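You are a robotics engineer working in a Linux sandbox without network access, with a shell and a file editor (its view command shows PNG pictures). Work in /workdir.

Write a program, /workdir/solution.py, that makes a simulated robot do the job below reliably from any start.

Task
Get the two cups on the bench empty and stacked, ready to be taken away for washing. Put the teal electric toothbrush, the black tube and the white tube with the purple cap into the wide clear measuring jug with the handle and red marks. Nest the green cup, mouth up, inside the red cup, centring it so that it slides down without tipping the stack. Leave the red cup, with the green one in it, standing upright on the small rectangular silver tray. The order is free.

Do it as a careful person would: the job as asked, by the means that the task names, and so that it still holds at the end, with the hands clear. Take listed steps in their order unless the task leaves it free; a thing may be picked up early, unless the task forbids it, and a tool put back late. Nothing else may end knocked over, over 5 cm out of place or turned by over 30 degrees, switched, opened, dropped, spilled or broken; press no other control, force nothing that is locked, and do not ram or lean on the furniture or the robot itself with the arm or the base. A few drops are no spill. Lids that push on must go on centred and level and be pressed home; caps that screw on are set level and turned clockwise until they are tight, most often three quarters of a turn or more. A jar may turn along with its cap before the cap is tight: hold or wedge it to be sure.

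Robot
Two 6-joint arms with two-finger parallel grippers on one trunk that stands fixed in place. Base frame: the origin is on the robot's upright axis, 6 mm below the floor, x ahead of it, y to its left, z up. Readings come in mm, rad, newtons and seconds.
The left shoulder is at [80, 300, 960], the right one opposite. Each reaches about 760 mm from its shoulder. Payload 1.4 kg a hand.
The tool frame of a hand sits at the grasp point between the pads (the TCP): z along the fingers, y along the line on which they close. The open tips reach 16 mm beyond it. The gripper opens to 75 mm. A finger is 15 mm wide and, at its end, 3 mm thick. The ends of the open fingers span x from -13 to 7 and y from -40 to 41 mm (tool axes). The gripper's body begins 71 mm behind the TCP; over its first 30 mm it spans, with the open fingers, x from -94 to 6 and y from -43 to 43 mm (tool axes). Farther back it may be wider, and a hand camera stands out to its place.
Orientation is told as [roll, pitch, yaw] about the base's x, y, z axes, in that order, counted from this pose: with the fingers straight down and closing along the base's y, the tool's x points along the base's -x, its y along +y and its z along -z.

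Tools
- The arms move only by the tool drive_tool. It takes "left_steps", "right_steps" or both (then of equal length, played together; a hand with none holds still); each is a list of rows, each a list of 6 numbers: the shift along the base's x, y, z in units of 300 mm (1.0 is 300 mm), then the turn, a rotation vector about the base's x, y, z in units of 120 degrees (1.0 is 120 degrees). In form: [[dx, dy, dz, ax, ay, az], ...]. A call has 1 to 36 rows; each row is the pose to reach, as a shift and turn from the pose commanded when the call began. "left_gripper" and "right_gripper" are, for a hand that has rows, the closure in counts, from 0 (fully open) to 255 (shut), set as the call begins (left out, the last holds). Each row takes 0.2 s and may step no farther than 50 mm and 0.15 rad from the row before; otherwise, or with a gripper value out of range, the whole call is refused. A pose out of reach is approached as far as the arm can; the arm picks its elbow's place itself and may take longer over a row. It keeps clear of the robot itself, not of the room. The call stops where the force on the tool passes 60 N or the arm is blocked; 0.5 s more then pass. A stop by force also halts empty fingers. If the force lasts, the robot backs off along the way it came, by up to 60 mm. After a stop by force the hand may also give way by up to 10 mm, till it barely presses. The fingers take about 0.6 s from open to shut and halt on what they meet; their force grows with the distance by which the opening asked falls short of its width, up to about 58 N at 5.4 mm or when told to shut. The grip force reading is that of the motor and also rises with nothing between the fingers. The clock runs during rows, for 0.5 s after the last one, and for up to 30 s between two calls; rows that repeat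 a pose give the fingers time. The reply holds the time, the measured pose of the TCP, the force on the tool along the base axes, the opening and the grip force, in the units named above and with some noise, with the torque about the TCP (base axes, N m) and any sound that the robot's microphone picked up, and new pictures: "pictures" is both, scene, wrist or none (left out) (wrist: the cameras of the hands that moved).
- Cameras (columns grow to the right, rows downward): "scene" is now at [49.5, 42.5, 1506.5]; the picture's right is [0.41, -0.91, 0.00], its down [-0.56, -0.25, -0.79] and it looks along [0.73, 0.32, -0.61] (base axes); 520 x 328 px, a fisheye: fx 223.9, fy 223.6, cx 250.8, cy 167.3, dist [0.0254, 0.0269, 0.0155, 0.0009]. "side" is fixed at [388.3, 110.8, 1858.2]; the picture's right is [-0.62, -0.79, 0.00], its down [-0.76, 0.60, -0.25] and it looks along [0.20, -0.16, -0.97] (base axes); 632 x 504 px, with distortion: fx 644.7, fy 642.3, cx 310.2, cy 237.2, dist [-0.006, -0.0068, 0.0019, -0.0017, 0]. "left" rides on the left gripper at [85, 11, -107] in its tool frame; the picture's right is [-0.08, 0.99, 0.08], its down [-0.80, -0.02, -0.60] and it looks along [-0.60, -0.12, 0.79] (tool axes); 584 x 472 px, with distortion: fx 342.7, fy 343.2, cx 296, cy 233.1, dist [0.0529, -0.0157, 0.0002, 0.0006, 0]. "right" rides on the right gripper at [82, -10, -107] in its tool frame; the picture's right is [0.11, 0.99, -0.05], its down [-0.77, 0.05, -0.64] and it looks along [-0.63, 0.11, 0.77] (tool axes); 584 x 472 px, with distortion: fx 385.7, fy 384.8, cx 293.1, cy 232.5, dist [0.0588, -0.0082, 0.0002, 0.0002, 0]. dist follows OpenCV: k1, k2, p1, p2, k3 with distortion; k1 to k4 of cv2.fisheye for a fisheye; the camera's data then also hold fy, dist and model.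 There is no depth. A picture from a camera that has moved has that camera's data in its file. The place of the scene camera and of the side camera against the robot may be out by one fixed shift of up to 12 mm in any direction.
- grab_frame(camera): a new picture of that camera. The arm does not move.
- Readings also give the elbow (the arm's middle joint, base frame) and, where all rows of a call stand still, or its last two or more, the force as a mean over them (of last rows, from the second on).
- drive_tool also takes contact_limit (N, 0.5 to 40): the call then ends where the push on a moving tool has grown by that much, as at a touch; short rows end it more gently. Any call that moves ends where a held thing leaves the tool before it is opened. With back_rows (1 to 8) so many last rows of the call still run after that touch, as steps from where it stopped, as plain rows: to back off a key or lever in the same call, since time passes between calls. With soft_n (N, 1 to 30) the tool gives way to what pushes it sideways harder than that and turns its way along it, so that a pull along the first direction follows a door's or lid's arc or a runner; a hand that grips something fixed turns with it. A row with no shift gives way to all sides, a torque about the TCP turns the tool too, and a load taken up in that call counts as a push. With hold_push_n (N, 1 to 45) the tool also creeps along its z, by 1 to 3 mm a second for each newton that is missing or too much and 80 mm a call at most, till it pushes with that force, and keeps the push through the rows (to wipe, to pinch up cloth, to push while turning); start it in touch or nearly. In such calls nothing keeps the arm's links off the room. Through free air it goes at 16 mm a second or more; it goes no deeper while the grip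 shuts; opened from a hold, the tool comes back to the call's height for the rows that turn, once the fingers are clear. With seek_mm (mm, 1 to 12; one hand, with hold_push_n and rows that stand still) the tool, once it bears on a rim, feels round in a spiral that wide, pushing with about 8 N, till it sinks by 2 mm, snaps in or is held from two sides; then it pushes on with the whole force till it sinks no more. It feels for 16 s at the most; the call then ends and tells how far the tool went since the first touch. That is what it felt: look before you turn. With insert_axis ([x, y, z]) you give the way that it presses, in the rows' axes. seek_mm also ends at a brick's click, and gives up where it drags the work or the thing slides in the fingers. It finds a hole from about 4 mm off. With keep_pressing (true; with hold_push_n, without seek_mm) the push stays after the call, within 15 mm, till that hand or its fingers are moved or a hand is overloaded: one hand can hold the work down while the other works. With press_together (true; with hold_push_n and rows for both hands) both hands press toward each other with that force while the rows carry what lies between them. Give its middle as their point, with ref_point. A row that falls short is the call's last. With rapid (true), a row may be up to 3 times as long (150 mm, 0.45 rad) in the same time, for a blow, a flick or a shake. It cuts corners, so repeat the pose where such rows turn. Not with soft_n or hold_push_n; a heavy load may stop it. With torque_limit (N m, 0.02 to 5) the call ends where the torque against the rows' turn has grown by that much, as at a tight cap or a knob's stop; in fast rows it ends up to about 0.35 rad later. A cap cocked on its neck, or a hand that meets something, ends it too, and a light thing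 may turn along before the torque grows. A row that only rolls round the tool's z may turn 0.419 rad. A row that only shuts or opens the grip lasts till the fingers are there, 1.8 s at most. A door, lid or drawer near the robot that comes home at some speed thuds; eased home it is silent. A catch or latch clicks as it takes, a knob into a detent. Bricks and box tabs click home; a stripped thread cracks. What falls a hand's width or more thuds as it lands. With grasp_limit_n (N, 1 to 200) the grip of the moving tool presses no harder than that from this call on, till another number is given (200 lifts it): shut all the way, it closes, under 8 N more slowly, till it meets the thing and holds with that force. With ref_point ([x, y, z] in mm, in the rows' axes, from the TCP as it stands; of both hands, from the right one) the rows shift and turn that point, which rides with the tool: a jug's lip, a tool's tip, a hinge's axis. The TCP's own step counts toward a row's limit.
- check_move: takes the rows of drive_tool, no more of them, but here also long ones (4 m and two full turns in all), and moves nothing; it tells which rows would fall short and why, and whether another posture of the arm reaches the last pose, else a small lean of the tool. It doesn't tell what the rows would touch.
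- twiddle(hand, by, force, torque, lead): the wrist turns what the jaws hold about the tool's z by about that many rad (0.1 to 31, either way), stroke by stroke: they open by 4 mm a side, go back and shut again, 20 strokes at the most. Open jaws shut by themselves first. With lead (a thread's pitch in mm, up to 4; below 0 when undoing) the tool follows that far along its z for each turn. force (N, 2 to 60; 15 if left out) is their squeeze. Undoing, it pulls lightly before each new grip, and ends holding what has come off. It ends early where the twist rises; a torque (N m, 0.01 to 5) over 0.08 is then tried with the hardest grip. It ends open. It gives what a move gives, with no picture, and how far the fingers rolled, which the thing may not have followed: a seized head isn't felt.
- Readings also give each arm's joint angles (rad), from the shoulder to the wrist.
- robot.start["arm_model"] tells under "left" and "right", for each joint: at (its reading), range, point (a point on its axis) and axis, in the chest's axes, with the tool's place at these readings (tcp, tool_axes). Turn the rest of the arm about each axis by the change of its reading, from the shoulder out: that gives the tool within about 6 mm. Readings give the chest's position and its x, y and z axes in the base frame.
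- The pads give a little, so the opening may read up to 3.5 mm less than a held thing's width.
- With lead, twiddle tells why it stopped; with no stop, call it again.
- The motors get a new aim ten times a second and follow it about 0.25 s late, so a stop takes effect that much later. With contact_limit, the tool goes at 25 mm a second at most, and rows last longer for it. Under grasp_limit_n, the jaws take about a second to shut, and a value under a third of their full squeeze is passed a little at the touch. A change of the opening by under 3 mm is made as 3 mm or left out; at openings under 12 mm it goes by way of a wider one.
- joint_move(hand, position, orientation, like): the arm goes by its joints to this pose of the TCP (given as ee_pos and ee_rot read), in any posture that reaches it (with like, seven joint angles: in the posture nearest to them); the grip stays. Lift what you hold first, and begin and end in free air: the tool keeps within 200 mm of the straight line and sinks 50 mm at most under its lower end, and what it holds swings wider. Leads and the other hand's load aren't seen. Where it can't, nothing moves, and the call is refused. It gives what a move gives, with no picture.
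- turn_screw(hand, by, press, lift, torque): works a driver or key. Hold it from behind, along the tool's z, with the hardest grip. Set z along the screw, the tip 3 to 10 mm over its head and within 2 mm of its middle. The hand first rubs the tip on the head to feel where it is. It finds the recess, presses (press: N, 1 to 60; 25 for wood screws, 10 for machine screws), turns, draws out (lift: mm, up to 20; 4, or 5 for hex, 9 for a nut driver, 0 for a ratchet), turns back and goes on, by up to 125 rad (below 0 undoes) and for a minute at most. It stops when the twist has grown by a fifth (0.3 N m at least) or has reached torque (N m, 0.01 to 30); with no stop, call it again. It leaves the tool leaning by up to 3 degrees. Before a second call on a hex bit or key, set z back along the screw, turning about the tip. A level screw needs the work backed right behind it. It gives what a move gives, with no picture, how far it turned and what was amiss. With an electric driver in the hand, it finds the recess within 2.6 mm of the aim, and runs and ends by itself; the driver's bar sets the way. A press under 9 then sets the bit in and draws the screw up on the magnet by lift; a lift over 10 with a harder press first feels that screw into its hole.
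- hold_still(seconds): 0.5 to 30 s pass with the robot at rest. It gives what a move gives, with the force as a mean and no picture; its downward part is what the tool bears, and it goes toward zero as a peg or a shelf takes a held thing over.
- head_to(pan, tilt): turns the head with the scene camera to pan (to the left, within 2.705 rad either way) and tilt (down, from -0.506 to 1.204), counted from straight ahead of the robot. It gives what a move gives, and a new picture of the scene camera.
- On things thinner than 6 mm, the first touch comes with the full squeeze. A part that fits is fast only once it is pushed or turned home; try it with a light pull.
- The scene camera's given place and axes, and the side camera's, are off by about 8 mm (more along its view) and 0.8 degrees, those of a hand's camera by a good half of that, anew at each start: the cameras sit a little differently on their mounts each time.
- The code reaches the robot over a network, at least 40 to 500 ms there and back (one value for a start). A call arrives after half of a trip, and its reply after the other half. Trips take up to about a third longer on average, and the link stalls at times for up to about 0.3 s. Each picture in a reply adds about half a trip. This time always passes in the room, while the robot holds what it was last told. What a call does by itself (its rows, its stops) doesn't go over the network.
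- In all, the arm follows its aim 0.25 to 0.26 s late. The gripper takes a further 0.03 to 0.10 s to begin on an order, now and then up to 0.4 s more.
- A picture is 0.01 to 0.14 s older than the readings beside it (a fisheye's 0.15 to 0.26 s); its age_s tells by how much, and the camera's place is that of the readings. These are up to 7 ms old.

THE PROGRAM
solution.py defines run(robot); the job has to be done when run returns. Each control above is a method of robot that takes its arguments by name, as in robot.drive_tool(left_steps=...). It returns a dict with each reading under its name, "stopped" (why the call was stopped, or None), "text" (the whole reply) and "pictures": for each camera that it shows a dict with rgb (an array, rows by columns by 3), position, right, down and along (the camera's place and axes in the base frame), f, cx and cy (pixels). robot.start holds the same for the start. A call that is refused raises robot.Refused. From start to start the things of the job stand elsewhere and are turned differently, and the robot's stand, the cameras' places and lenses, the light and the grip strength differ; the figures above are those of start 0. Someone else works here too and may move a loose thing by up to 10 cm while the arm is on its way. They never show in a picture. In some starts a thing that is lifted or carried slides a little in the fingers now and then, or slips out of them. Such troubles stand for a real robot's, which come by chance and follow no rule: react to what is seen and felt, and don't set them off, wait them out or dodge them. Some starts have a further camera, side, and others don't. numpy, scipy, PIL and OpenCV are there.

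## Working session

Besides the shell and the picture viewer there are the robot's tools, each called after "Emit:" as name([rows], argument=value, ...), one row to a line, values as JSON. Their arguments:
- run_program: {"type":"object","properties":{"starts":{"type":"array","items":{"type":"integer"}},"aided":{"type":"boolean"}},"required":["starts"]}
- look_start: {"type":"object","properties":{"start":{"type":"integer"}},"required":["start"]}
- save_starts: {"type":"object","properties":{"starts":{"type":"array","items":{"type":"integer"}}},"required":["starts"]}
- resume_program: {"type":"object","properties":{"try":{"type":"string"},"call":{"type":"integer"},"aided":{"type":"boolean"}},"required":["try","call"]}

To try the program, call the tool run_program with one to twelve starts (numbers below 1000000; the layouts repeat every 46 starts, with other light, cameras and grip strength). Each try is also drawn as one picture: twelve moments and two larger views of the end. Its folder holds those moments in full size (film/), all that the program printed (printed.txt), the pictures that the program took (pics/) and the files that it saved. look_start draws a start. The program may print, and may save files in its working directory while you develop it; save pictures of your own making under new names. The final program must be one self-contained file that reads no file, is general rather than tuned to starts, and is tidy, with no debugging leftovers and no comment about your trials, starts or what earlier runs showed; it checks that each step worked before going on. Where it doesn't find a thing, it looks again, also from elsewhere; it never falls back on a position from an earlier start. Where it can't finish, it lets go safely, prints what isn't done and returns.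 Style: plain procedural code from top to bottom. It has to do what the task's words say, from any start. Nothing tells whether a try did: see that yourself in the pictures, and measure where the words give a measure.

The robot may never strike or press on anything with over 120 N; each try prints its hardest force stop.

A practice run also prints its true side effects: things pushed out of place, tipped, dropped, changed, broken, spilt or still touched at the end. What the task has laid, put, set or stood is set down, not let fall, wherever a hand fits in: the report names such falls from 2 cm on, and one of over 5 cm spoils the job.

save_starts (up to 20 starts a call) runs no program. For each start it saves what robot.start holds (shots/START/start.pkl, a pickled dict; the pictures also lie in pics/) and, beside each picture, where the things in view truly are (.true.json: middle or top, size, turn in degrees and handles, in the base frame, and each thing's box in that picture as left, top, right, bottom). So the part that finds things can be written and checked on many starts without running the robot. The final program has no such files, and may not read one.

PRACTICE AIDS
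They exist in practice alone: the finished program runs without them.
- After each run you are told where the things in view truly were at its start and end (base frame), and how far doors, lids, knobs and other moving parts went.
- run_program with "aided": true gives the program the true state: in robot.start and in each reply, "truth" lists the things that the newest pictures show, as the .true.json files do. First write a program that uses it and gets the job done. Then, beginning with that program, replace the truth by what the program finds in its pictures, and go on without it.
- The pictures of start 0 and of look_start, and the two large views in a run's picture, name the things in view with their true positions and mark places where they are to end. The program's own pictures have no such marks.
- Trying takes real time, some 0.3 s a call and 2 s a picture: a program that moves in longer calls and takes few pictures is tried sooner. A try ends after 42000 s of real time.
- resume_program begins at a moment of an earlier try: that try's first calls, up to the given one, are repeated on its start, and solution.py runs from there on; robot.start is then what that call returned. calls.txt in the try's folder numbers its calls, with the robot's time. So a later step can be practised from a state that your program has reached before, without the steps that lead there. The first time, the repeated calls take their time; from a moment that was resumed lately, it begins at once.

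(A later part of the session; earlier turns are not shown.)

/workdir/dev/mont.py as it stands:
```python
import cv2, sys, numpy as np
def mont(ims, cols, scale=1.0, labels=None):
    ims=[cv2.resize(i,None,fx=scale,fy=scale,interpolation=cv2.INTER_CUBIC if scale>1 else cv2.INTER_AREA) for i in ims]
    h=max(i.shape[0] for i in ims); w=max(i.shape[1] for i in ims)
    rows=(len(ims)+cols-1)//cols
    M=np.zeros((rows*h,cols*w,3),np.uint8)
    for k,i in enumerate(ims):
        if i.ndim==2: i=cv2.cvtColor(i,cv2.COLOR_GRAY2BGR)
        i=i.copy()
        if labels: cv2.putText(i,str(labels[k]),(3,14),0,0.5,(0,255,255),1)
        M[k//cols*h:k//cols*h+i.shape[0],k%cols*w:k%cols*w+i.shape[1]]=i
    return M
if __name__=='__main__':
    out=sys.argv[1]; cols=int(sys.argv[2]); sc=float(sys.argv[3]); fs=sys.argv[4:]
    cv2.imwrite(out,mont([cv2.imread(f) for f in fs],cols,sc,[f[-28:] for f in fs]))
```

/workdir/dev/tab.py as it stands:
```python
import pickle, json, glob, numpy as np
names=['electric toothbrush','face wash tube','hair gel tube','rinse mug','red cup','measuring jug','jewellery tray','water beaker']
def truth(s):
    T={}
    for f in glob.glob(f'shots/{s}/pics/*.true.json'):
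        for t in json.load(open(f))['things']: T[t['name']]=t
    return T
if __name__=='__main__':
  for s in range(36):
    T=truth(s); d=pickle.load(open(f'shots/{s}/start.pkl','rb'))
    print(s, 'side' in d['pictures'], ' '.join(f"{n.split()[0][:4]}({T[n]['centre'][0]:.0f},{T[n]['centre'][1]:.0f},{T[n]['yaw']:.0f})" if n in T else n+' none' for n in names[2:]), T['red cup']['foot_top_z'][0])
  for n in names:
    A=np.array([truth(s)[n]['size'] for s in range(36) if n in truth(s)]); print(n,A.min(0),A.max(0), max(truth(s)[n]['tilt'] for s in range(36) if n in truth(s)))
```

```bash
cd /workdir && cat runs/009_start0/printed.txt; ls runs/009_start0 runs/009_start0/film; cat dev/sub.py dev/show.py dev/replay.py
```

```text
48 [9] calibrate 2140
48 [18] best_fit red c [641.4  40.5 866.4] tilt 0.0 err [-3.6 -1.5 -7.6] ttilt 0 score 0.46 moved 38.9 views 18
48 [20] fit_resting red c [641.5  40.5 866.2] tilt 0.0 err [-3.5 -1.5 -7.8] ttilt 0 score 0.46 moved 3.5 views 18
48 [22] fit_resting green [529.7  20.8 862.6] tilt 0.0 err [-0.3 -1.2 -6.4] ttilt 0 score 0.40 moved 1.4 views 18
48 [25] fit_resting black [644.2  40.8 918.1] tilt 0.0 err [-0.8 -1.2 -7.9] ttilt 0 dyaw -0 score 0.63 moved 4.6 views 18
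48 [26] fit_resting tooth [529.1  20.9 931.6] tilt 0.0 err [-0.9 -1.1 -3.4] ttilt 0 score 0.59 moved 4.3 views 18
48 [28] fit_resting white [ 533.6 -133.   885.5] tilt 0.0 err [-2.4  1.  -3.5] ttilt 0 dyaw -1 score 0.54 moved 5.2 views 18
48 [29] fit_resting jug [ 635.3 -127.   893.1] tilt 0.0 err [-4.5  3.1 -5.9] ttilt 0 score 0.43 moved 1.8 views 18
48 [31] fit_resting tray [663.  208.3 825.9] tilt 0.0 err [-3.  -2.7 -8.1] ttilt 0 score 0.62 moved 2.8 views 18
48 [31] survey bench 820.6 gauge [-1.9 -1.4 -7.1]
48 [56] plan_move ======== white tube right cost 8.9 width 4 [ 533.6 -133.   940. ] h-34 p45 stop None
49 [56] set_fingers right 26 -> 25.8 F 0.0
54 [57] fit_resting white [ 531.8 -128.5  885.9] tilt 4.2 err [-2.3  6.9  4. ] ttilt 0 dyaw 8 score 0.42 moved 9.1 views 2
56 [57] settle right None miss [-1.  -0.5 -1.5] [-0.   0.1  0.5] lead [-0.1 -0.4  0.2 -0.2 -0.2 -0.3] F [-0.9, 0.5, -1.5]
61 [57] settle right None miss [ 0.4 -0.4  1.5] [ 0.1 -0.1 -0.1] lead [ 0.1  0.1 -0.3 -0.2  0.2  0. ] F [-3.6, -3.8, -1.9]
62 [57] set_fingers right 0 -> 7.8 F 14.2
64 [57] settle right None miss [ 0.6  0.8 -1.4] [0.2 0.3 0.3] lead [ 0.1 -0.5 -0.1 -0.7 -0.1 -0.1] F [4.3, 2.1, -0.1]
70 [58] best_fit white [ 627.6 -150.4 1047. ] tilt 17.1 err [0.4 2.  2.1] ttilt 18 dyaw -2 score 0.52 moved 5.9 views 3
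70 [58] check_hold True gap 7.8 hold [  2.9   1.9 120.3] h-170 p45
70 [58] fit_resting jug [ 632.3 -130.1  893.5] tilt 0.0 err [-5.7  1.3  1.6] ttilt 0 score 0.42 moved 4.4 views 3
71 [58] travel right True miss [-1.4  1.8 -5.6] [-0.2  0.8  0.3] lead [ 0.1 -0.5 -0.1 -0.7 -0.1 -0.1] F [0.1, -0.1, -1.4]
72 [58] glide right True miss [-0.8  1.4 -6.2] [-0.3  1.   0.3] lead [ 0.1 -0.5 -0.1 -0.7 -0.1 -0.1] F [5.7, 1.6, 2.2]
76 [58] settle right None miss [ 0.  -0.5  4.1] [ 0.2 -0.4 -0.1] lead [-0.1 -0.8 -0.6 -0.9 -0.2  0.1] F [-1.0, 0.0, -3.0]
78 [58] best_fit white [ 616.9 -114.  1040. ] tilt 17.2 err [ 2.7 -1.6  2.1] ttilt 18 dyaw -8 score 0.41 moved 3.0 views 2
78 [58] check_hold True gap 7.8 hold [  4.3   0.6 120.5] h-165 p45
79 [58] glide right True miss [ 1.4  0.4 10.2] [ 0.4 -1.1 -0. ] lead [-0.1 -0.8 -0.6 -0.9 -0.2  0.1] F [-6.4, -1.7, -2.3]
82 [58] glide right True miss [2.5 0.  6.1] [ 0.1 -0.4 -0.1] lead [-0.1  0.1 -1.1 -0.6 -0.1  0. ] F [-0.4, 0.1, 0.9]
84 [58] best_fit white [ 630.6 -103.5  900.5] tilt 0.8 err [-2.5  0.8  2.6] ttilt 1 dyaw 6 score 0.47 moved 3.9 views 2
84 [58] check_hold True gap 7.8 hold [  1.1   2.6 119.5] h-178 p45
85 [58] set_fingers right 13 -> 12.7 F 0.0
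89 [59] fit_resting white [ 632.7 -103.6  888.3] tilt 0.0 err [-2.5 -0.3  2.4] ttilt 0 dyaw -5 score 0.42 moved 1.3 views 2
89 [60] plan_move ======== toothbrush right cost 3.5 width 6 [ 529.1   20.9 1006.1] h64 p90 stop None
90 [60] set_fingers right 28 -> 28.3 F 0.1
95 [60] fit_resting tooth [532.6  19.3 926.1] tilt 0.0 err [ 4.4 -1.3 -1.8] ttilt 0 score 0.58 moved 6.6 views 2
96 [60] glide right True miss [3.3 1.3 9.6] [ 0.9 -1.4  0.2] lead [-0.1  0.1 -1.1 -0.6 -0.1  0. ] F [-4.1, -2.3, 0.3]
102 [60] set_fingers right 0 -> 6.4 F 49.2
103 [60] glide right True miss [  0.1   0.6 -21. ] [-1.1  2.7  0.4] lead [-0.1  0.3  0.  -0.2 -0.3  0.1] F [0.3, -0.4, -3.7]
104 [60] settle right None miss [ 0.5  0.1 -2.9] [-0.2  0.4 -0.1] lead [-0.  -0.6 -0.6 -0.8  0.  -0. ] F [0.5, 0.0, -4.0]
106 [61] travel left True miss [ 0.5 -0.9  8.9] [-0.1 -1.   0. ] lead [0. 0. 0. 0. 0. 0.] F [-7.0, -0.1, 0.2]
112 [61] best_fit tooth [ 652.9 -132.8 1094.5] tilt 2.6 err [2.8 0.6 0.6] ttilt 2 score 0.55 moved 5.7 views 3
112 [61] check_hold True gap 6.4 hold [ -1.4  -2.5 175.1] h64 p92
112 [61] fit_resting jug [ 636.8 -128.7  895.8] tilt 0.0 err [-1.1  2.7  3.9] ttilt 0 score 0.43 moved 5.2 views 3
112 [61] fit_resting white [ 632.5 -101.7  889. ] tilt 0.0 err [-2.6  1.7  3.1] ttilt 0 dyaw -3 score 0.54 moved 2.1 views 3
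118 [62] best_fit tooth [ 615.4 -135.1 1077. ] tilt 2.6 err [ 4.2  0.3 -1.9] ttilt 2 score 0.51 moved 6.8 views 2
118 [62] check_hold True gap 6.4 hold [ -2.   -5.6 178.7] h64 p94
119 [62] glide right True miss [-0.2 -0.7  7.4] [-0.2 -1.   0. ] lead [-0.1 -0.7 -0.4 -1.6 -0.2  0.1] F [0.1, 0.8, 1.0]
126 [62] best_fit tooth [ 611.1 -139.8  937.2] tilt 2.3 err [-0.  -4.4  0.3] ttilt 3 score 0.40 moved 4.6 views 2
126 [62] check_hold True gap 6.4 hold [  1.2   2.2 175.3] h64 p92
127 [62] set_fingers right 15 -> 15.4 F 0.1
128 [62] glide right True miss [ 2.8 -0.1  5.5] [-0.1 -1.3 -0.3] lead [ 0.  -0.2 -0.6 -1.5  0.1  0.1] F [4.6, 1.2, -1.7]
131 [62] fit_resting tooth [ 617.4 -146.7  922.9] tilt 0.0 err [ 2.2 -3.4 -4. ] ttilt 0 score 0.47 moved 14.8 views 2
131 [62] fit_resting white [630.2 -95.5 891.5] tilt 0.0 err [-4.9  7.8  5.6] ttilt 0 dyaw 1 score 0.59 moved 7.1 views 2
131 [63] plan_move ======== black tube right cost 6.4 width 56 [644.2  40.8 998.1] h19 p80 stop None
135 [63] travel right True miss [ 3.8  1.2 17.9] [ 1.7 -2.1 -0.1] lead [ 0.  -0.2 -0.6 -1.5  0.1  0.1] F [-1.2, -1.5, 0.3]
137 [63] fit_resting black [644.2  40.6 918.5] tilt 0.0 err [ 1.  -0.1 -0.4] ttilt 0 dyaw 0 score 0.53 moved 0.5 views 2
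138 [63] glide right True miss [ 1.8  1.2 15.6] [ 1.5 -2.1 -0.3] lead [ 0.  -0.2 -0.6 -1.5  0.1  0.1] F [-5.7, -2.7, 0.3]
146 [63] set_fingers right 0 -> 56.8 F 16.8
147 [63] glide right True miss [ -0.2  -1.6 -19. ] [-1.7  2.2 -0.1] lead [ 0.1  0.4 -0.  -0.4 -0.1  0. ] F [-6.6, -4.0, -3.4]
149 [63] settle right None miss [ 1.1  1.2 -3.5] [-0.1  0.1  0.1] lead [ 0.1 -0.4 -0.7 -1.5 -0.2  0.1] F [3.3, 2.8, -1.2]
152 [64] travel right True miss [ 2.   2.3 -5.4] [-0.3  0.7  0.3] lead [ 0.1 -0.4 -0.7 -1.5 -0.2  0.1] F [6.7, 2.9, 1.6]
157 [64] best_fit black [ 659.2 -127.7 1079.7] tilt 2.3 err [ 3.1 -0.3  1.8] ttilt 1 dyaw 1 score 0.65 moved 2.3 views 3
157 [64] check_hold True gap 56.8 hold [ -0.    3.3 173.3] h-91 p82
157 [64] fit_resting jug [ 635.9 -120.7  900.1] tilt 0.0 err [-2.1 10.7  8.2] ttilt 0 score 0.39 moved 9.1 views 3
157 [64] fit_resting white [ 632.4 -102.9  888.4] tilt 0.0 err [-2.7  0.5  2.5] ttilt 0 dyaw -4 score 0.55 moved 8.3 views 3
157 [64] fit_resting tooth [ 613.9 -144.   929.5] tilt 0.0 err [-1.2 -0.6  2.6] ttilt 0 score 0.44 moved 7.9 views 3
158 [64] travel right True miss [ 1.9  2.2 -6.6] [-0.   0.7  0.3] lead [ 0.1 -0.4 -0.7 -1.5 -0.2  0.1] F [-0.9, -0.5, -2.5]
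159 [64] glide right True miss [ 2.3  2.7 -6.7] [-0.1  0.8  0.3] lead [ 0.1 -0.4 -0.7 -1.5 -0.2  0.1] F [7.3, 2.1, 1.9]
165 [64] best_fit black [ 656.5 -133.3 1078.3] tilt 0.4 err [ 2.4 -0.9  2.4] ttilt 2 dyaw 0 score 0.70 moved 0.6 views 2
165 [64] check_hold True gap 56.8 hold [  1.1   3.4 173.5] h-90 p82
166 [64] glide right True miss [-0.7 -0.2  7.5] [ 0.  -0.5 -0.1] lead [-0.  -0.9 -0.7 -1.4  0.  -0. ] F [0.7, -0.2, 0.7]
172 [65] best_fit black [ 652.4 -132.8  932. ] tilt 3.6 err [-2.7 -0.4  4.1] ttilt 2 dyaw -0 score 0.52 moved 11.2 views 2
172 [65] check_hold True gap 56.8 hold [  1.1   3.  171.3] h-90 p86
173 [65] set_fingers right 65 -> 65.0 F 0.0
174 [65] glide right True miss [3.  1.7 8.7] [ 1.1 -1.8 -0.3] lead [ 0.  -0.1 -0.8 -1.6  0.2  0.1] F [3.2, 1.5, 0.1]
177 [65] fit_resting black [ 659.2 -130.7  917.6] tilt 0.0 err [ 0.   0.7 -0.3] ttilt 0 dyaw -1 score 0.48 moved 16.4 views 2
177 [65] fit_resting white [627.1 -88.2 891.4] tilt 0.0 err [-6.  14.1  5.5] ttilt 0 dyaw 2 score 0.57 moved 15.8 views 2
177 [65] fit_resting tooth [ 615.3 -142.1  925. ] tilt 0.0 err [ 0.2  1.3 -1.9] ttilt 0 score 0.35 moved 5.1 views 2
177 [65] plan_move ======== red cup left cost 4.7 width 6 [649.3  75.4 909.1] h-17 p50 stop None
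178 [65] set_fingers left 28 -> 28.1 F 0.1
180 [66] travel right True miss [ 3.4  2.1 10.5] [ 1.1 -2.  -0.2] lead [ 0.  -0.1 -0.8 -1.6  0.2  0.1] F [0.8, 0.4, -2.3]
183 [66] fit_resting red c [641.6  41.6 867.4] tilt 0.0 err [-1.5  0.9  0.5] ttilt 0 score 0.61 moved 1.6 views 2
185 [66] settle left None miss [-0.2  1.1 -1.5] [-0.   0.1 -0.3] lead [ 0.1 -0.   0.7 -0.6  0.2  0.2] F [1.1, -1.5, 1.5]
188 [66] set_fingers left 0 -> 6.9 F 49.3
189 [66] glide left True miss [ -1.2   1.6 -12.9] [ 0.6  1.2 -0.1] lead [ 0.1  0.2  0.5 -0.6  0.   0.1] F [2.3, -1.8, -1.4]
192 STOP stopped in row 2 (left hand): the held thing left the tool; the commanded pose is now the measured one ['left_ft_force: [-3.7, 1.4, -0.7]', 'left_grip_force: 24.1', 'right_ft_force: [-0.2, -0.5, -0.5]', 'right_grip_force: 0.0']
193 [66] travel right True miss [5.2 0.2 4.4] [ 1.3 -1.2 -0.7] lead [ 0.  -0.1 -0.8 -1.6  0.2  0.1] F [3.5, 1.7, 2.1]
194 [66] travel left True miss [-1.  -0.5 -7.5] [-0.   0.6 -0.2] lead [0. 0. 0. 0. 0. 0.] F [6.3, -1.2, 1.0]
197 [66] travel right True miss [9.  3.1 0.7] [ 1.9 -1.9  0.1] lead [ 0.  -0.1 -0.8 -1.6  0.2  0.1] F [-2.5, -1.9, -0.4]
199 [66] best_fit red c [673.4 200.9 880.9] tilt 16.1 err [ 14.3 133.3  14. ] ttilt 0 score 0.06 moved 9.4 views 3
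199 [66] check_hold False gap 0.0 hold [ 8.8 34.9 90.8] h-18 p50
199 [66] fit_resting tray [665.3 210.7 824. ] tilt 0.0 err [ 1.2  1.  -2.9] ttilt 0 score 0.44 moved 3.8 views 3
205 [66] settle left None miss [ 1.3 -0.   1.4] [-0.  -0.3  0.1] lead [-0.  -0.1 -0.4  0.3  0.2  0. ] F [-3.8, 0.3, -0.7]
207 [67] best_fit red c [701.6 226.7 887.7] tilt 0.9 err [ 42.5 159.1  20.8] ttilt 0 score 0.09 moved 38.0 views 2
207 [67] check_hold False gap 0.0 hold [ 8.8 34.9 90.8] h-18 p50
213 [67] best_fit red c [643.9 218.7 867.4] tilt 1.4 err [-15.2 151.1   0.5] ttilt 0 score 0.08 moved 23.2 views 2
213 [67] check_hold False gap 0.0 hold [ 8.8 34.9 90.8] h-18 p50
214 [67] set_fingers left 15 -> 14.0 F 0.0
215 [67] glide left True miss [ 0.4  0.1 -8. ] [-0.1  0.5 -0. ] lead [-0.   0.2 -0.3  0.3 -0.  -0. ] F [5.5, -0.2, 0.0]
218 [67] fit_resting red c [688.9 225.7 868.6] tilt 0.0 err [ 29.8 158.1   1.7] ttilt 0 score 0.09 moved 29.0 views 2
226 [67] travel right True miss [7.8 2.8 4.7] [ 2.1 -2.4 -0.2] lead [ 0.  -0.1 -0.8 -1.6  0.2  0.1] F [-0.3, -0.2, 1.9]
229 [67] travel right True miss [6.5 1.  2.2] [ 1.  -1.4 -0.5] lead [ 0.  -0.1 -0.8 -1.6  0.2  0.1] F [-3.5, -1.8, -2.7]
232 [68] travel right True miss [ 4.8 -1.2  5.9] [-1.3 -2.3 -0.5] lead [ 0.  -0.1 -0.8 -1.6  0.2  0.1] F [-4.7, 1.7, 2.2]
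233 [68] fit_resting red c [658.6  68.9 865.4] tilt 0.0 err [-0.5  1.3 -1.5] ttilt 0 score 0.60 moved 11.6 views 6
233 [69] plan_move ======== red cup left cost 4.7 width 6 [661.4 104.5 908.3] h-9 p50 stop None
234 [69] set_fingers left 28 -> 27.7 F 0.1
238 [69] travel left True miss [-0.2  0.8 -8.4] [0.2 0.9 0.1] lead [-0.   0.2 -0.3  0.3 -0.  -0. ] F [5.4, -1.8, 0.4]
240 [69] fit_resting red c [658.2  69.8 859. ] tilt 0.0 err [-0.9  2.1 -7.9] ttilt 0 score 0.52 moved 6.5 views 2
245 [69] set_fingers left 0 -> 9.2 F 37.7
246 [69] glide left True miss [ -3.1   0.8 -12. ] [ 0.6  1.9 -0.3] lead [ 0.1  0.2  0.1  0.1 -0.1 -0.2] F [-2.1, 0.7, -3.4]
248 [69] settle left None miss [-0.1  0.4 -1.6] [0.3 0.1 0.2] lead [-0.1 -1.2  0.2 -0.7 -0.3 -0.3] F [8.4, -2.5, -1.1]
253 [69] travel right True miss [10.3  2.6  0.7] [ 1.9 -2.   0.3] lead [ 0.  -0.1 -0.8 -1.6  0.2  0.1] F [-3.9, -0.8, -1.2]
255 [70] best_fit red c [673.5 207.2 905.6] tilt 10.4 err [ 1.3  0.6 -1.3] ttilt 10 score 0.56 moved 17.6 views 3
255 [70] check_hold True gap 6.4 hold [ 2.8 35.6 90.2] h-8 p41
255 [70] fit_resting tray [665.4 209.3 827.3] tilt 0.0 err [ 1.2 -0.4  0.4] ttilt 0 score 0.55 moved 3.6 views 3
256 [70] travel left True miss [ 0.6  1.3 10.8] [-0.  -1.2  0.6] lead [-0.1 -1.2  0.2 -0.7 -0.3 -0.3] F [-3.8, 0.2, -0.4]
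261 [70] settle left None miss [-1.2 -1.1 -0.9] [-0.3  0.5 -0.2] lead [-0.1 -0.4 -0.4 -0.3  0.1 -0.1] F [-5.5, 0.1, -2.4]
263 [70] best_fit red c [655.9 210.7 891.6] tilt 1.7 err [0.7 1.1 0.7] ttilt 1 score 0.54 moved 2.2 views 2
263 [70] check_hold True gap 6.4 hold [ 2.7 36.  88.2] h-9 p42
264 [70] glide left True miss [-0.4 -1.5 -5.9] [-0.2  0.4  0.1] lead [-0.1 -0.4 -0.4 -0.3  0.1 -0.1] F [8.1, -1.6, 0.5]
271 [70] best_fit red c [657.9 212.  874. ] tilt 0.2 err [-0.3  0.4  0.1] ttilt 1 score 0.44 moved 0.4 views 2
271 [70] check_hold True gap 6.4 hold [ 2.3 36.4 88.5] h-9 p42
272 [70] set_fingers left 15 -> 14.6 F 0.1
276 [70] fit_resting red c [658.9 211.3 870.7] tilt 0.0 err [-0.2 -0.4 -0.2] ttilt 0 score 0.46 moved 1.6 views 2
276 [71] plan_move ======== green cup left cost 9.8 width 5 [502.7   3.2 905.5] h-45 p55 stop None
277 [71] set_fingers left 27 -> 26.9 F 0.2
278 [71] travel right True miss [ 7.5 -0.7 -6. ] [ 0.4 -2.1 -0.2] lead [ 0.  -0.1 -0.8 -1.6  0.2  0.1] F [-0.8, 1.5, 0.8]
279 [71] travel left True miss [ 2.5 -1.4  7.2] [-0.7 -0.9  0.1] lead [-0.  -1.2 -0.4 -0.1 -0.1 -0.2] F [3.6, -1.8, -0.4]
281 [71] fit_resting green [530.8  18.5 863.4] tilt 0.0 err [ 1.7 -1.2  1.5] ttilt 0 score 0.46 moved 2.7 views 2
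282 [71] glide left True miss [ 2.7 -1.5 13. ] [-1.  -1.3  0.3] lead [-0.  -1.2 -0.4 -0.1 -0.1 -0.2] F [-3.5, 2.3, 0.1]
283 [71] settle left None miss [ 0.8 -0.8  1.4] [-0.2 -0.3  0.1] lead [-0.  -0.3 -0.1  0.1  0.   0.1] F [0.3, 0.7, 2.5]
288 [71] settle left None miss [-2.2  1.2 -3. ] [ 0.3  0.7 -0.1] lead [0.  0.  0.1 0.3 0.  0. ] F [-4.7, 2.1, 0.1]
289 [71] set_fingers left 0 -> 7.7 F 44.6
290 [71] glide left True miss [ -7.8   5.5 -22.9] [ 2.1  3.5 -0.2] lead [0.  0.  0.1 0.3 0.  0. ] F [0.2, -0.6, -4.2]
292 [71] settle left None miss [-0.6  0.4 -2.3] [ 0.2  0.2 -0. ] lead [-0.1 -1.3 -0.2 -1.3 -0.1  0.1] F [3.9, -2.6, -2.9]
Traceback (most recent call last):
  File "solution.py", line 1223, in run
    try: _run(_Robot(robot))
         ~~~~^^^^^^^^^^^^^^^
  File "solution.py", line 1164, in run
    put_down(robot, to_do[0], plan)
    ~~~~~~~~^^^^^^^^^^^^^^^^^^^^^^^
  File "solution.py", line 1126, in put_down
    raise RuntimeError(f"the {name} can't be set down")
RuntimeError: the green cup can't be set down

runs/009_start0:
calls.txt
film
film.png
log.pkl
pics
printed.txt
solution.py

runs/009_start0/film:
00_0s.png
01_31s.png
02_63s.png
03_90s.png
04_124s.png
05_161s.png
06_241s.png
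07_304s.png
08_387s.png
09_494s.png
10_619s.png
11_759s.png
def sub(f,a,b):
    f='/workdir/'+f;s=open(f).read();assert s.count(a)==1,(s.count(a),a);open(f,'w').write(s.replace(a,b))
import re
def repl(f,name,new):
    f='/workdir/'+f;s=open(f).read()
    m=re.search(r'^def '+name+r'\(.*?(?=^def |^# ---|^[A-Z]+ =|\Z)',s,re.S|re.M);new=new.strip('\n');open(f,'w').write(s[:m.start()]+(new+'\n\n\n' if new else '')+s[m.end():])
"""show.py RUN call [call...]: overlays of the fits made at these calls"""
exec(open('/workdir/dev/off.py').read())
F=load_fits(sys.argv[1]);ims=[]
for c in map(int,sys.argv[2:]):
    fs=[f for f in F if f['call']==c];V=enter(fs[-1]);P={f['name']:f['pose'] for f in fs};poses.update(P)
    for v in V[:6]:
        im=upright(v,draw(v,P,1.1));b=np.zeros((643,643,3),np.uint8);b[:im.shape[0],:im.shape[1]]=im;cv2.putText(b,f"{v['call']} {v['hand']}",(5,20),0,.7,(0,255,255),2);ims.append(b)
cv2.imwrite('/tmp/a.png',mont(ims,3))
"""replay.py RUN [lo hi]: replays the run's own solution.py on its log; stores every fit in RUN/fits.pkl and draws those at calls lo..hi"""
import sys,pickle,os,glob
sys.path.insert(0,'/workdir/dev')
from mont import mont
path=glob.glob(f'/workdir/runs/{sys.argv[1]}')[0];_REPLAY=1
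exec(compile(open(path+'/solution.py').read(),'solution.py','exec'))
LOG=pickle.load(open(path+'/log.pkl','rb'))
def _dec(r): return {**r,'pictures':{c:{**p,'rgb':cv2.imdecode(p['rgb'],-1)} for c,p in r['pictures'].items()}}
class Fake:
    Refused=KeyError
    def __init__(s): s.i=0;s.start=_dec(LOG[0][2])
    def __getattr__(s,n):
        def call(**kw):
            s.i+=1;assert LOG[s.i][0]==n,(s.i,n);return _dec(LOG[s.i][2])
        return call
FITS=[];_mv=make_view
def make_view(h,p): v=_mv(h,p);v['call']=len(_LOG)-1;return v
def _rec(r,n,s,v,*a):
    if not _depth[0] and r[0] is not None: FITS.append(dict(call=len(_LOG)-1,name=n,start=s if np.ndim(s)==2 else s[0],views=[{k:x for k,x in w.items() if k not in('rgb','colours','edges','depth')} for w in v],pose=r[0],score=r[1],poses={k:p.copy() for k,p in poses.items()},truth=dict(_T),g=room.get('_g'),room=dict(room),arms={h:dict(a) for h,a in arms.items()}))
_trace('fit_resting',_rec);_trace('best_fit',_rec)
import io,contextlib
with contextlib.redirect_stdout(io.StringIO()) as out: run(Fake())
pickle.dump(FITS,open(path+'/fits.pkl','wb'));print(path,len(_LOG),len(LOG),len(FITS))
```

View /workdir/runs/009_start0/film.png

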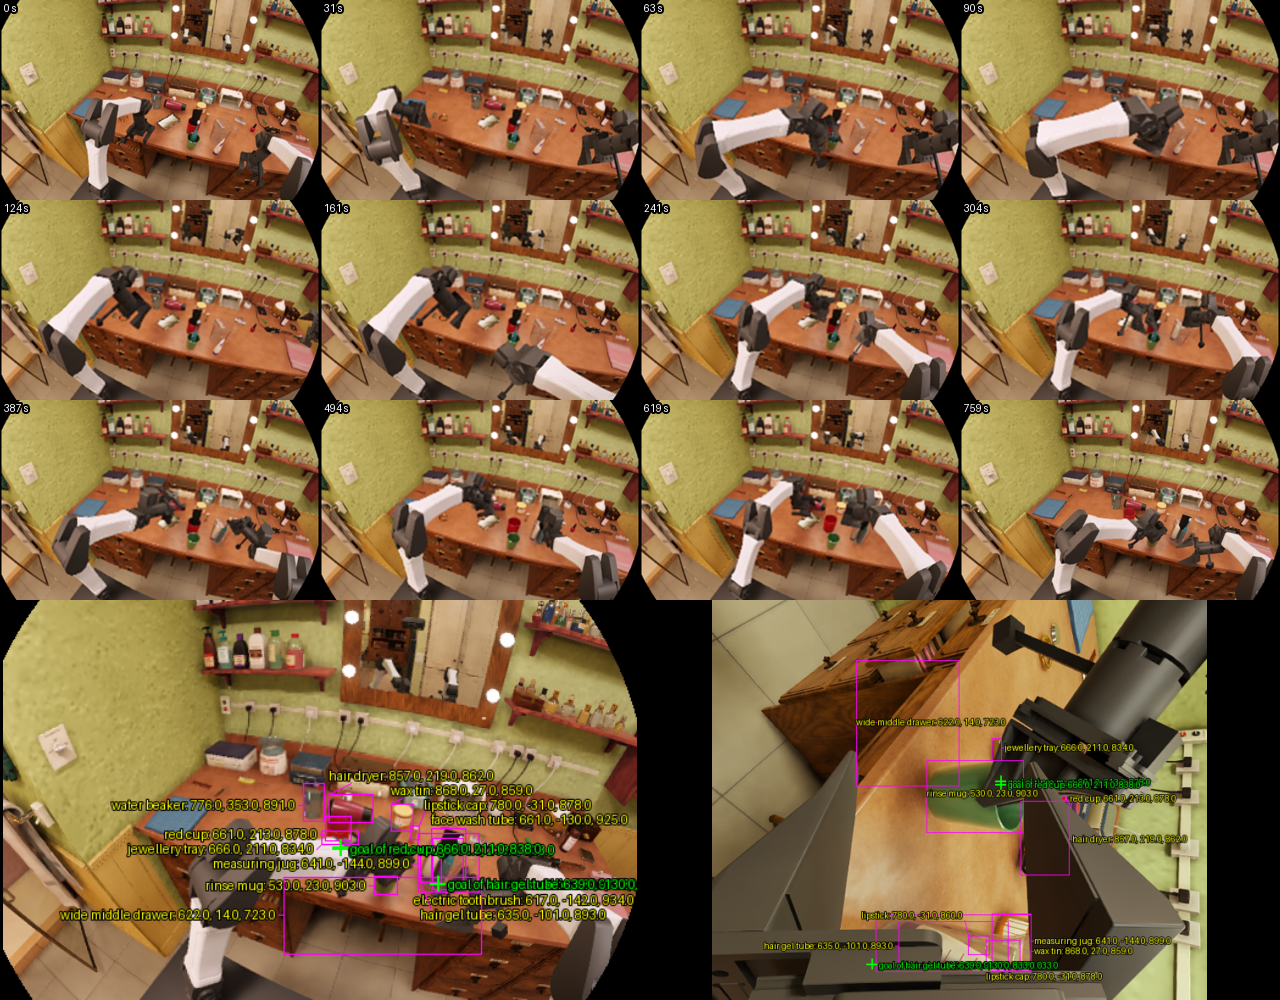

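```bash
cd /workdir && python3 -c "
import pickle,numpy as np
L=pickle.load(open('runs/009_start0/log.pkl','rb'))
for i in list(range(186,196))+list(range(243,251))+list(range(287,293)):
    n,kw,r=L[i]
    print(i,n,{k:(len(v) if isinstance(v,list) else v) for k,v in kw.items()},r.get('t'),r.get('left_ee_pos'),r.get('left_finger_gap'),r.get('left_grip_force'),r.get('stopped'))
print(L[192][2]['text'])
print(L[189][2]['text'])
print([ (i,l) for i,(n,kw,r) in enumerate(L) for l in r['text'].split('\n') if 'sound' in l or 'heard' in l or 'thud' in l])
print(L[84][2]['truth'])
"; cat dev/off.py dev/plan_test.py; sed -n 180,200p runs/009_start0/calls.txt | cut -c1-200
```

```text
186 drive_tool {'left_steps': 14} 528.8 [653.6, 75.4, 916.4] 28.1 0.0 None
187 drive_tool {'left_steps': 2} 529.8 [654.5, 75.1, 915.1] 28.1 0.0 None
188 drive_tool {'left_steps': 7, 'grasp_limit_n': 35, 'left_gripper': 255} 532.9 [655.7, 76.0, 915.6] 6.9 49.3 None
189 drive_tool {'left_steps': 10} 535.6 [652.4, 76.7, 938.3] 6.3 52.4 None
190 drive_tool {'left_steps': 2} 536.7 [652.8, 75.6, 945.3] 6.3 52.8 None
191 drive_tool {'left_steps': 2} 537.7 [652.9, 75.4, 946.8] 6.3 52.7 None
192 drive_tool {'left_steps': 2} 539.4 [656.0, 75.1, 961.3] 0.0 24.1 stopped in row 2 (left hand): the held thing left the tool; the commanded pose is now the measured one
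193 drive_tool {'right_steps': 17} 543.5 [656.0, 75.1, 961.4] 0.0 24.3 None
194 drive_tool {'left_steps': 15} 547.3 [660.6, 242.5, 940.0] 0.0 23.7 None
195 grab_frame {'camera': 'right'} None None None None None
243 drive_tool {'left_steps': 14} 664.8 [666.1, 104.1, 908.3] 27.7 0.1 None
244 drive_tool {'left_steps': 2} 665.9 [666.2, 104.1, 907.3] 27.7 0.1 None
245 drive_tool {'left_steps': 7, 'grasp_limit_n': 35, 'left_gripper': 255} 668.6 [666.8, 102.8, 908.3] 9.2 37.7 None
246 drive_tool {'left_steps': 12} 672.2 [662.1, 105.0, 939.5] 6.7 44.3 None
247 drive_tool {'left_steps': 2} 673.2 [664.8, 105.3, 942.8] 6.7 44.2 None
248 drive_tool {'left_steps': 2} 674.3 [665.1, 104.6, 949.9] 6.7 44.3 None
249 drive_tool {'right_steps': 17} 678.5 [665.1, 104.7, 949.5] 6.7 44.2 None
250 drive_tool {'left_steps': 20} 683.2 [663.0, 243.7, 950.4] 6.6 43.8 None
287 drive_tool {'left_steps': 2} 750.4 [507.6, -1.6, 907.5] 26.9 0.0 None
288 drive_tool {'left_steps': 2} 751.5 [506.7, 0.5, 905.3] 26.9 0.0 None
289 drive_tool {'left_steps': 7, 'grasp_limit_n': 35, 'left_gripper': 255} 754.4 [507.1, 0.3, 905.7] 7.7 44.6 None
290 drive_tool {'left_steps': 9} 756.8 [500.6, 5.0, 920.1] 7.7 44.7 None
291 drive_tool {'left_steps': 2} 757.9 [506.8, 0.9, 936.7] 7.7 44.3 None
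292 drive_tool {'left_steps': 2} 759.0 [507.8, -0.1, 940.7] 7.7 44.6 None
t: 539.4
left_ee_pos: [656.0, 75.1, 961.3]
left_ee_rot: [-0.056, -0.913, -0.202]
left_ft_force: [-3.7, 1.4, -0.7]
left_moment: [-0.04, 0.0, 0.02]
left_finger_gap: 0.0
left_grip_force: 24.1
left_joint angles: [0.375, 0.871, 0.0, 0.89, 0.468, 1.651, 0.105]
left_elbow: [266.1, 219.1, 1130.0]
right_ee_pos: [561.4, -94.3, 1122.5]
right_ee_rot: [-1.01, 0.478, 2.046]
right_ft_force: [-0.2, -0.5, -0.5]
right_moment: [0.0, 0.04, 0.01]
right_finger_gap: 74.9
right_grip_force: 0.0
right_joint angles: [0.559, 0.246, 0.0, 1.56, 0.284, 1.89, -1.943]
right_elbow: [131.0, -255.1, 1216.0]
left joints allow a turn about the tool's z of: [2.094, -1.92]
chest position: [0.1, -0.1, 960.0]
chest axes: [[1.0, 0.0, 0.0], [0.0, 1.0, 0.0], [0.0, 0.0, 1.0]]
head pan, tilt: [0.419, 0.653]
stopped in row 2 (left hand): the held thing left the tool; the commanded pose is now the measured one
t: 535.6
left_ee_pos: [652.4, 76.7, 938.3]
left_ee_rot: [-0.044, -0.866, -0.211]
left_ft_force: [2.3, -1.8, -1.4]
left_moment: [-0.01, -0.05, 0.01]
left_finger_gap: 6.3
left_grip_force: 52.4
left_joint angles: [0.374, 0.901, 0.0, 0.897, 0.482, 1.651, 0.106]
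left_elbow: [270.9, 216.9, 1124.0]
right_ee_pos: [561.2, -93.7, 1122.9]
right_ee_rot: [-1.01, 0.48, 2.047]
right_ft_force: [-1.2, -0.9, -0.9]
right_moment: [0.08, -0.07, -0.04]
right_finger_gap: 74.9
right_grip_force: 0.1
right_joint angles: [0.559, 0.244, 0.0, 1.56, 0.284, 1.89, -1.944]
right_elbow: [131.0, -255.1, 1216.0]
left joints allow a turn about the tool's z of: [2.094, -1.92]
chest position: [0.1, -0.1, 960.0]
chest axes: [[1.0, 0.0, 0.0], [0.0, 1.0, 0.0], [0.0, 0.0, 1.0]]
head pan, tilt: [0.419, 0.653]
[]
[{'name': 'electric toothbrush', 'centre': [530.0, 22.0, 935.0], 'size': [30.0, 30.0, 207.0], 'yaw': 86.0, 'tilt': 0, 'foot_top_z': [831.0, 1038.0]}, {'name': 'measuring jug', 'centre': [641.0, -144.0, 899.0], 'size': [173.0, 120.0, 145.0], 'yaw': -85.0, 'tilt': 0, 'foot_top_z': [826.0, 971.0], 'handles': [[647.0, -224.0, 906.0]]}, {'name': 'face wash tube', 'centre': [645.0, 42.0, 926.0], 'size': [58.0, 41.0, 190.0], 'yaw': 109.0, 'tilt': 0, 'foot_top_z': [831.0, 1021.0]}, {'name': 'hair gel tube', 'centre': [635.0, -103.0, 905.0], 'size': [49.0, 35.0, 125.0], 'yaw': 23.0, 'tilt': 1, 'foot_top_z': [841.0, 968.0]}, {'name': 'rinse mug', 'centre': [530.0, 22.0, 869.0], 'size': [72.0, 68.0, 85.0], 'yaw': 86.0, 'tilt': 0, 'foot_top_z': [826.0, 911.0]}, {'name': 'red cup', 'centre': [645.0, 42.0, 874.0], 'size': [80.0, 76.0, 95.0], 'yaw': 109.0, 'tilt': 0, 'foot_top_z': [826.0, 921.0]}, {'name': 'jewellery tray', 'centre': [666.0, 211.0, 834.0], 'size': [150.0, 90.0, 16.0], 'yaw': -29.0, 'tilt': 0, 'foot_top_z': [826.0, 842.0]}, {'name': 'toothbrush head', 'centre': [538.0, 21.0, 1031.0], 'moves': 'turns', 'axis': [1.0, -0.07, 0.0], 'pivot': [530.0, 22.0, 1031.0], 'now': 0.0, 'shut_open': [0.0, 360.0]}, {'name': 'lipstick cap', 'centre': [780.0, -31.0, 878.0], 'size':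 [21.0, 20.0, 42.0], 'yaw': -92.0, 'tilt': 0, 'foot_top_z': [857.0, 899.0]}, {'name': 'lipstick', 'centre': [780.0, -31.0, 860.0], 'size': [20.0, 20.0, 67.0], 'yaw': -92.0, 'tilt': 0, 'foot_top_z': [826.0, 893.0]}, {'name': 'red nail tips', 'centre': [786.0, -141.0, 840.0], 'size': [90.0, 28.0, 27.0], 'yaw': -144.0, 'tilt': 0, 'foot_top_z': [826.0, 853.0]}, {'name': 'wide middle drawer', 'centre': [622.0, 14.0, 723.0], 'handles': [[490.0, 4.0, 738.0]], 'moves': 'slides', 'axis': [-1.0, -0.08, 0.0], 'now': 0.0, 'shut_open': [0.0, 240.0]}, {'name': 'wax tin', 'centre': [868.0, 27.0, 859.0], 'size': [76.0, 76.0, 66.0], 'yaw': -50.0, 'tilt': 0, 'foot_top_z': [826.0, 892.0]}, {'name': 'plum nail tips', 'centre': [869.0, -302.0, 840.0], 'size': [90.0, 28.0, 27.0], 'yaw': -102.0, 'tilt': 0, 'foot_top_z': [826.0, 853.0]}, {'name': 'nail polish cap', 'centre': [812.0, -397.0, 881.0], 'size': [17.0, 17.0, 36.0], 'yaw': -85.0, 'tilt': 0, 'foot_top_z': [863.0, 900.0]}, {'name': 'nail polish', 'centre': [812.0, -397.0, 848.0], 'size': [28.0, 28.0, 44.0], 'yaw': -85.0, 'tilt': 0, 'foot_top_z': [826.0, 870.0]}]
import sys,glob,time,pickle,os
sys.path.insert(0,'/workdir/dev')
from mont import mont
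exec(compile(''.join(open(f).read() for f in sorted(glob.glob('/workdir/parts/*.py'))),'sol','exec'))
np.set_printoptions(precision=1,suppress=True,linewidth=180)
TN={BRUSH:'electric toothbrush',BLACK:'face wash tube',WHITE:'hair gel tube',GREEN:'rinse mug',RED:'red cup',JUG:'measuring jug',TRAY:'jewellery tray'}
RUNS=['runs/006_start0']+[f'runs/005_start{s}' for s in(1,2,3,4,5,7,13,17,24,29,34)]
def true_poses(T):
    P={}
    for n,k in TN.items():
        t=T[k];P[n]=shift([*t['centre'][:2],t['foot_top_z'][0]])@turn('z',np.radians(t['yaw']))
    P[JUG]=P[JUG]@shift([-14,0,0]);P[HANDLE]=P[JUG]@shift([HANDLE_REACH,0,0]);return P
def rd(r):
    for h in HANDS:
        p=shift(r[h+'_ee_pos']);p[:3,:3]=Rotation.from_euler('xyz',r[h+'_ee_rot']).as_matrix()@np.diag([-1,1,-1])
        q=r[h+'_joint angles'];s=HANDS[h];u=np.array([-s*q[0],q[1],q[3],q[4],-s*(q[5]-np.pi/2),-s*q[6]]) if os.environ.get('JQ') else inverse(h,p)
        a=arms.setdefault(h,dict(joints=u,way=np.zeros(6),errors=np.zeros(15)))
        a.update(way=np.where(abs(u-a['joints'])>.006,np.sign(u-a['joints']),a['way']),joints=u,gap=r[h+'_finger_gap'])
def survey_views(path,dev=True):
    L=pickle.load(open(path+'/log.pkl','rb'));arms.clear();poses.clear();V=[]
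    for t,r in L:
        if 'left_ee_pos' in r: rd(r)
        if t[0]=='survey': V+=[make_view(h,c) for h,c in r['pictures'].items()]
    f=path+'/cal2.pkl'
    if not os.path.exists(f): calibrate(V);pickle.dump({h:arms[h]['errors'] for h in HANDS},open(f,'wb'))
    for h,e in pickle.load(open(f,'rb')).items(): arms[h]['errors']=e;arms[h]['gains']=white_balance([v for v in V if v['hand']==h])
    return [develop(v) for v in V] if dev else V,true_poses({t['name']:t for _,r in L for t in r.get('truth',[])})
def draw(v,P,s=2,crop=None,size=150):
    im=cv2.resize(v['rgb'][...,::-1],None,fx=s,fy=s,interpolation=cv2.INTER_CUBIC)
    for n,p in P.items():
        px,d=project(v,outline(n,p,v['pose'][:3,3])[0]);ok=in_sight(cover(v,n),px,d)
        for q,o in zip(px,ok):
            if abs(q).max()<2000: cv2.circle(im,np.int32(((q+.5)*s-.5)*16),12,(255,255,0) if o else (255,0,255),-1,cv2.LINE_AA,4)
    if crop is not None:
        c=project(v,crop)[0]*s;up=project(v,crop+[0,0,5])[0]*s-c;k=size/200*v['lens'][0,0]*s/project(v,crop)[1]*200/300
        M=cv2.getRotationMatrix2D(tuple(c),np.degrees(np.arctan2(up[0],-up[1])),1/k);M[:,2]+=150-c;M*=1.5
        return cv2.warpAffine(im,M,(450,450),flags=cv2.INTER_CUBIC)
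    return im[::-1,::-1].copy()
def dense_views(st):
    path=f'runs/004_start{st}';L=pickle.load(open(path+'/log.pkl','rb'));arms.clear();poses.clear();V=[]
    for t,r in L[2:]:
        if 'left_ee_pos' in r: rd(r)
        V+=[make_view(h,c) for h,c in r.get('pictures',{}).items() if h in HANDS]
    f=path+'/cal2.pkl'
    if not os.path.exists(f): calibrate(V[::3]);pickle.dump({h:arms[h]['errors'] for h in HANDS},open(f,'wb'))
    for h,e in pickle.load(open(f,'rb')).items(): arms[h]['errors']=e;arms[h]['gains']=white_balance([v for v in V if v['hand']==h])
    return [develop(v) for v in V],true_poses({t['name']:t for _,r in L for t in r.get('truth',[])})
def load_fits(run):
    path=glob.glob(f'/workdir/runs/{run}')[0]
    if not os.path.exists(path+'/fits.pkl'): os.system(f'python3 /workdir/dev/replay.py {run}')
    F=pickle.load(open(path+'/fits.pkl','rb'))
    L=pickle.load(open(path+'/log.pkl','rb'))
    for f in F: f['path']=path;f['log']=L
    return F
def enter(f):
    arms.update(f['arms']);poses.clear();poses.update(f['poses']);room.update(f['room'])
    return [develop({**v,'rgb':cv2.imdecode(f['log'][v['call']][2]['pictures'][v['hand']]['rgb'],-1)}) for v in f['views']]
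def upright(v,im):
    u=v['pose'][2,:2];return np.ascontiguousarray(np.rot90(im,int(round(np.arctan2(-u[0],u[1])/np.pi*2))))
exec(open('/workdir/dev/off.py').read())
from tab import truth
def desc(hand,T):
    z=T[:3,2];return f"h{np.degrees(np.arctan2(z[1],z[0])):.0f}p{np.degrees(np.arccos(-z[2])):.0f}"
def setup(s):
    poses.clear();poses.update(true_poses(truth(s)));room['bench']=poses[RED][2,3]
    for h in HANDS: arms[h]=dict(joints=posture(h,HOME),way=np.zeros(6),errors=np.zeros(15),gap=75,held=None)
def play(verbose=True):
    o=[];ok=True
    for step in range(10):
        todo=[n for n in CONTENTS+CUPS if not is_done(n)][:1]
        if not todo: break
        n,p=min([(n,plan_move(n)) for n in todo],key=lambda a:a[1]['cost']+4*(a[0]==BRUSH))
        if not np.isfinite(p['cost']): o.append(n+' FAIL');ok=False;break
        t=best_place(n,p['hand'],p['hold'],p['width'],*(p['stop'] or goals(n)))[1].copy()
        g=poses[n]@p['hold'];pts,r=hand_balls(opening(p['width'],GRASP_SPARE));c1=clearance(apply(g,pts),r,others(n))
        pts,r=hand_balls(opening(p['width'],RELEASE_SPARE));c2=clearance(apply(t@p['hold'],pts),r,others(n))
        z=room['bench'] if p['stop'] else room['bench']+{RED:3,GREEN:8}.get(n,5)
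        o.append(f"{n[:3]}:{p['hand'][0].upper()}{'*' if p['stop'] else ''} {p['cost']:.0f} w{p['width']:.0f} {desc(0,g)} {c1:.0f}/{c2:.0f}"+(f" f{t[2,3]-z:.0f}" if t[2,3]-z>.5 else ''));t[2,3]=z;poses[n]=t
    return o
if __name__=='__main__':
  for s in eval(sys.argv[1]):
    t0=time.time();setup(s);print(s,' | '.join(play()),f'{time.time()-t0:.0f}s',flush=True)
180 514.2 s drive_tool
181 520.3 s drive_tool
182 520.4 s grab_frame
183 520.7 s grab_frame
184 524.2 s drive_tool
185 525.2 s drive_tool
186 528.8 s drive_tool
187 529.8 s drive_tool
188 532.9 s drive_tool
189 535.6 s drive_tool
190 536.7 s drive_tool
191 537.7 s drive_tool
192 539.4 s drive_tool
193 543.5 s drive_tool
194 547.3 s drive_tool
195 547.4 s grab_frame
196 555.5 s drive_tool
197 557.8 s drive_tool
198 558.0 s grab_frame
199 558.2 s grab_frame
200 559.7 s drive_tool
```

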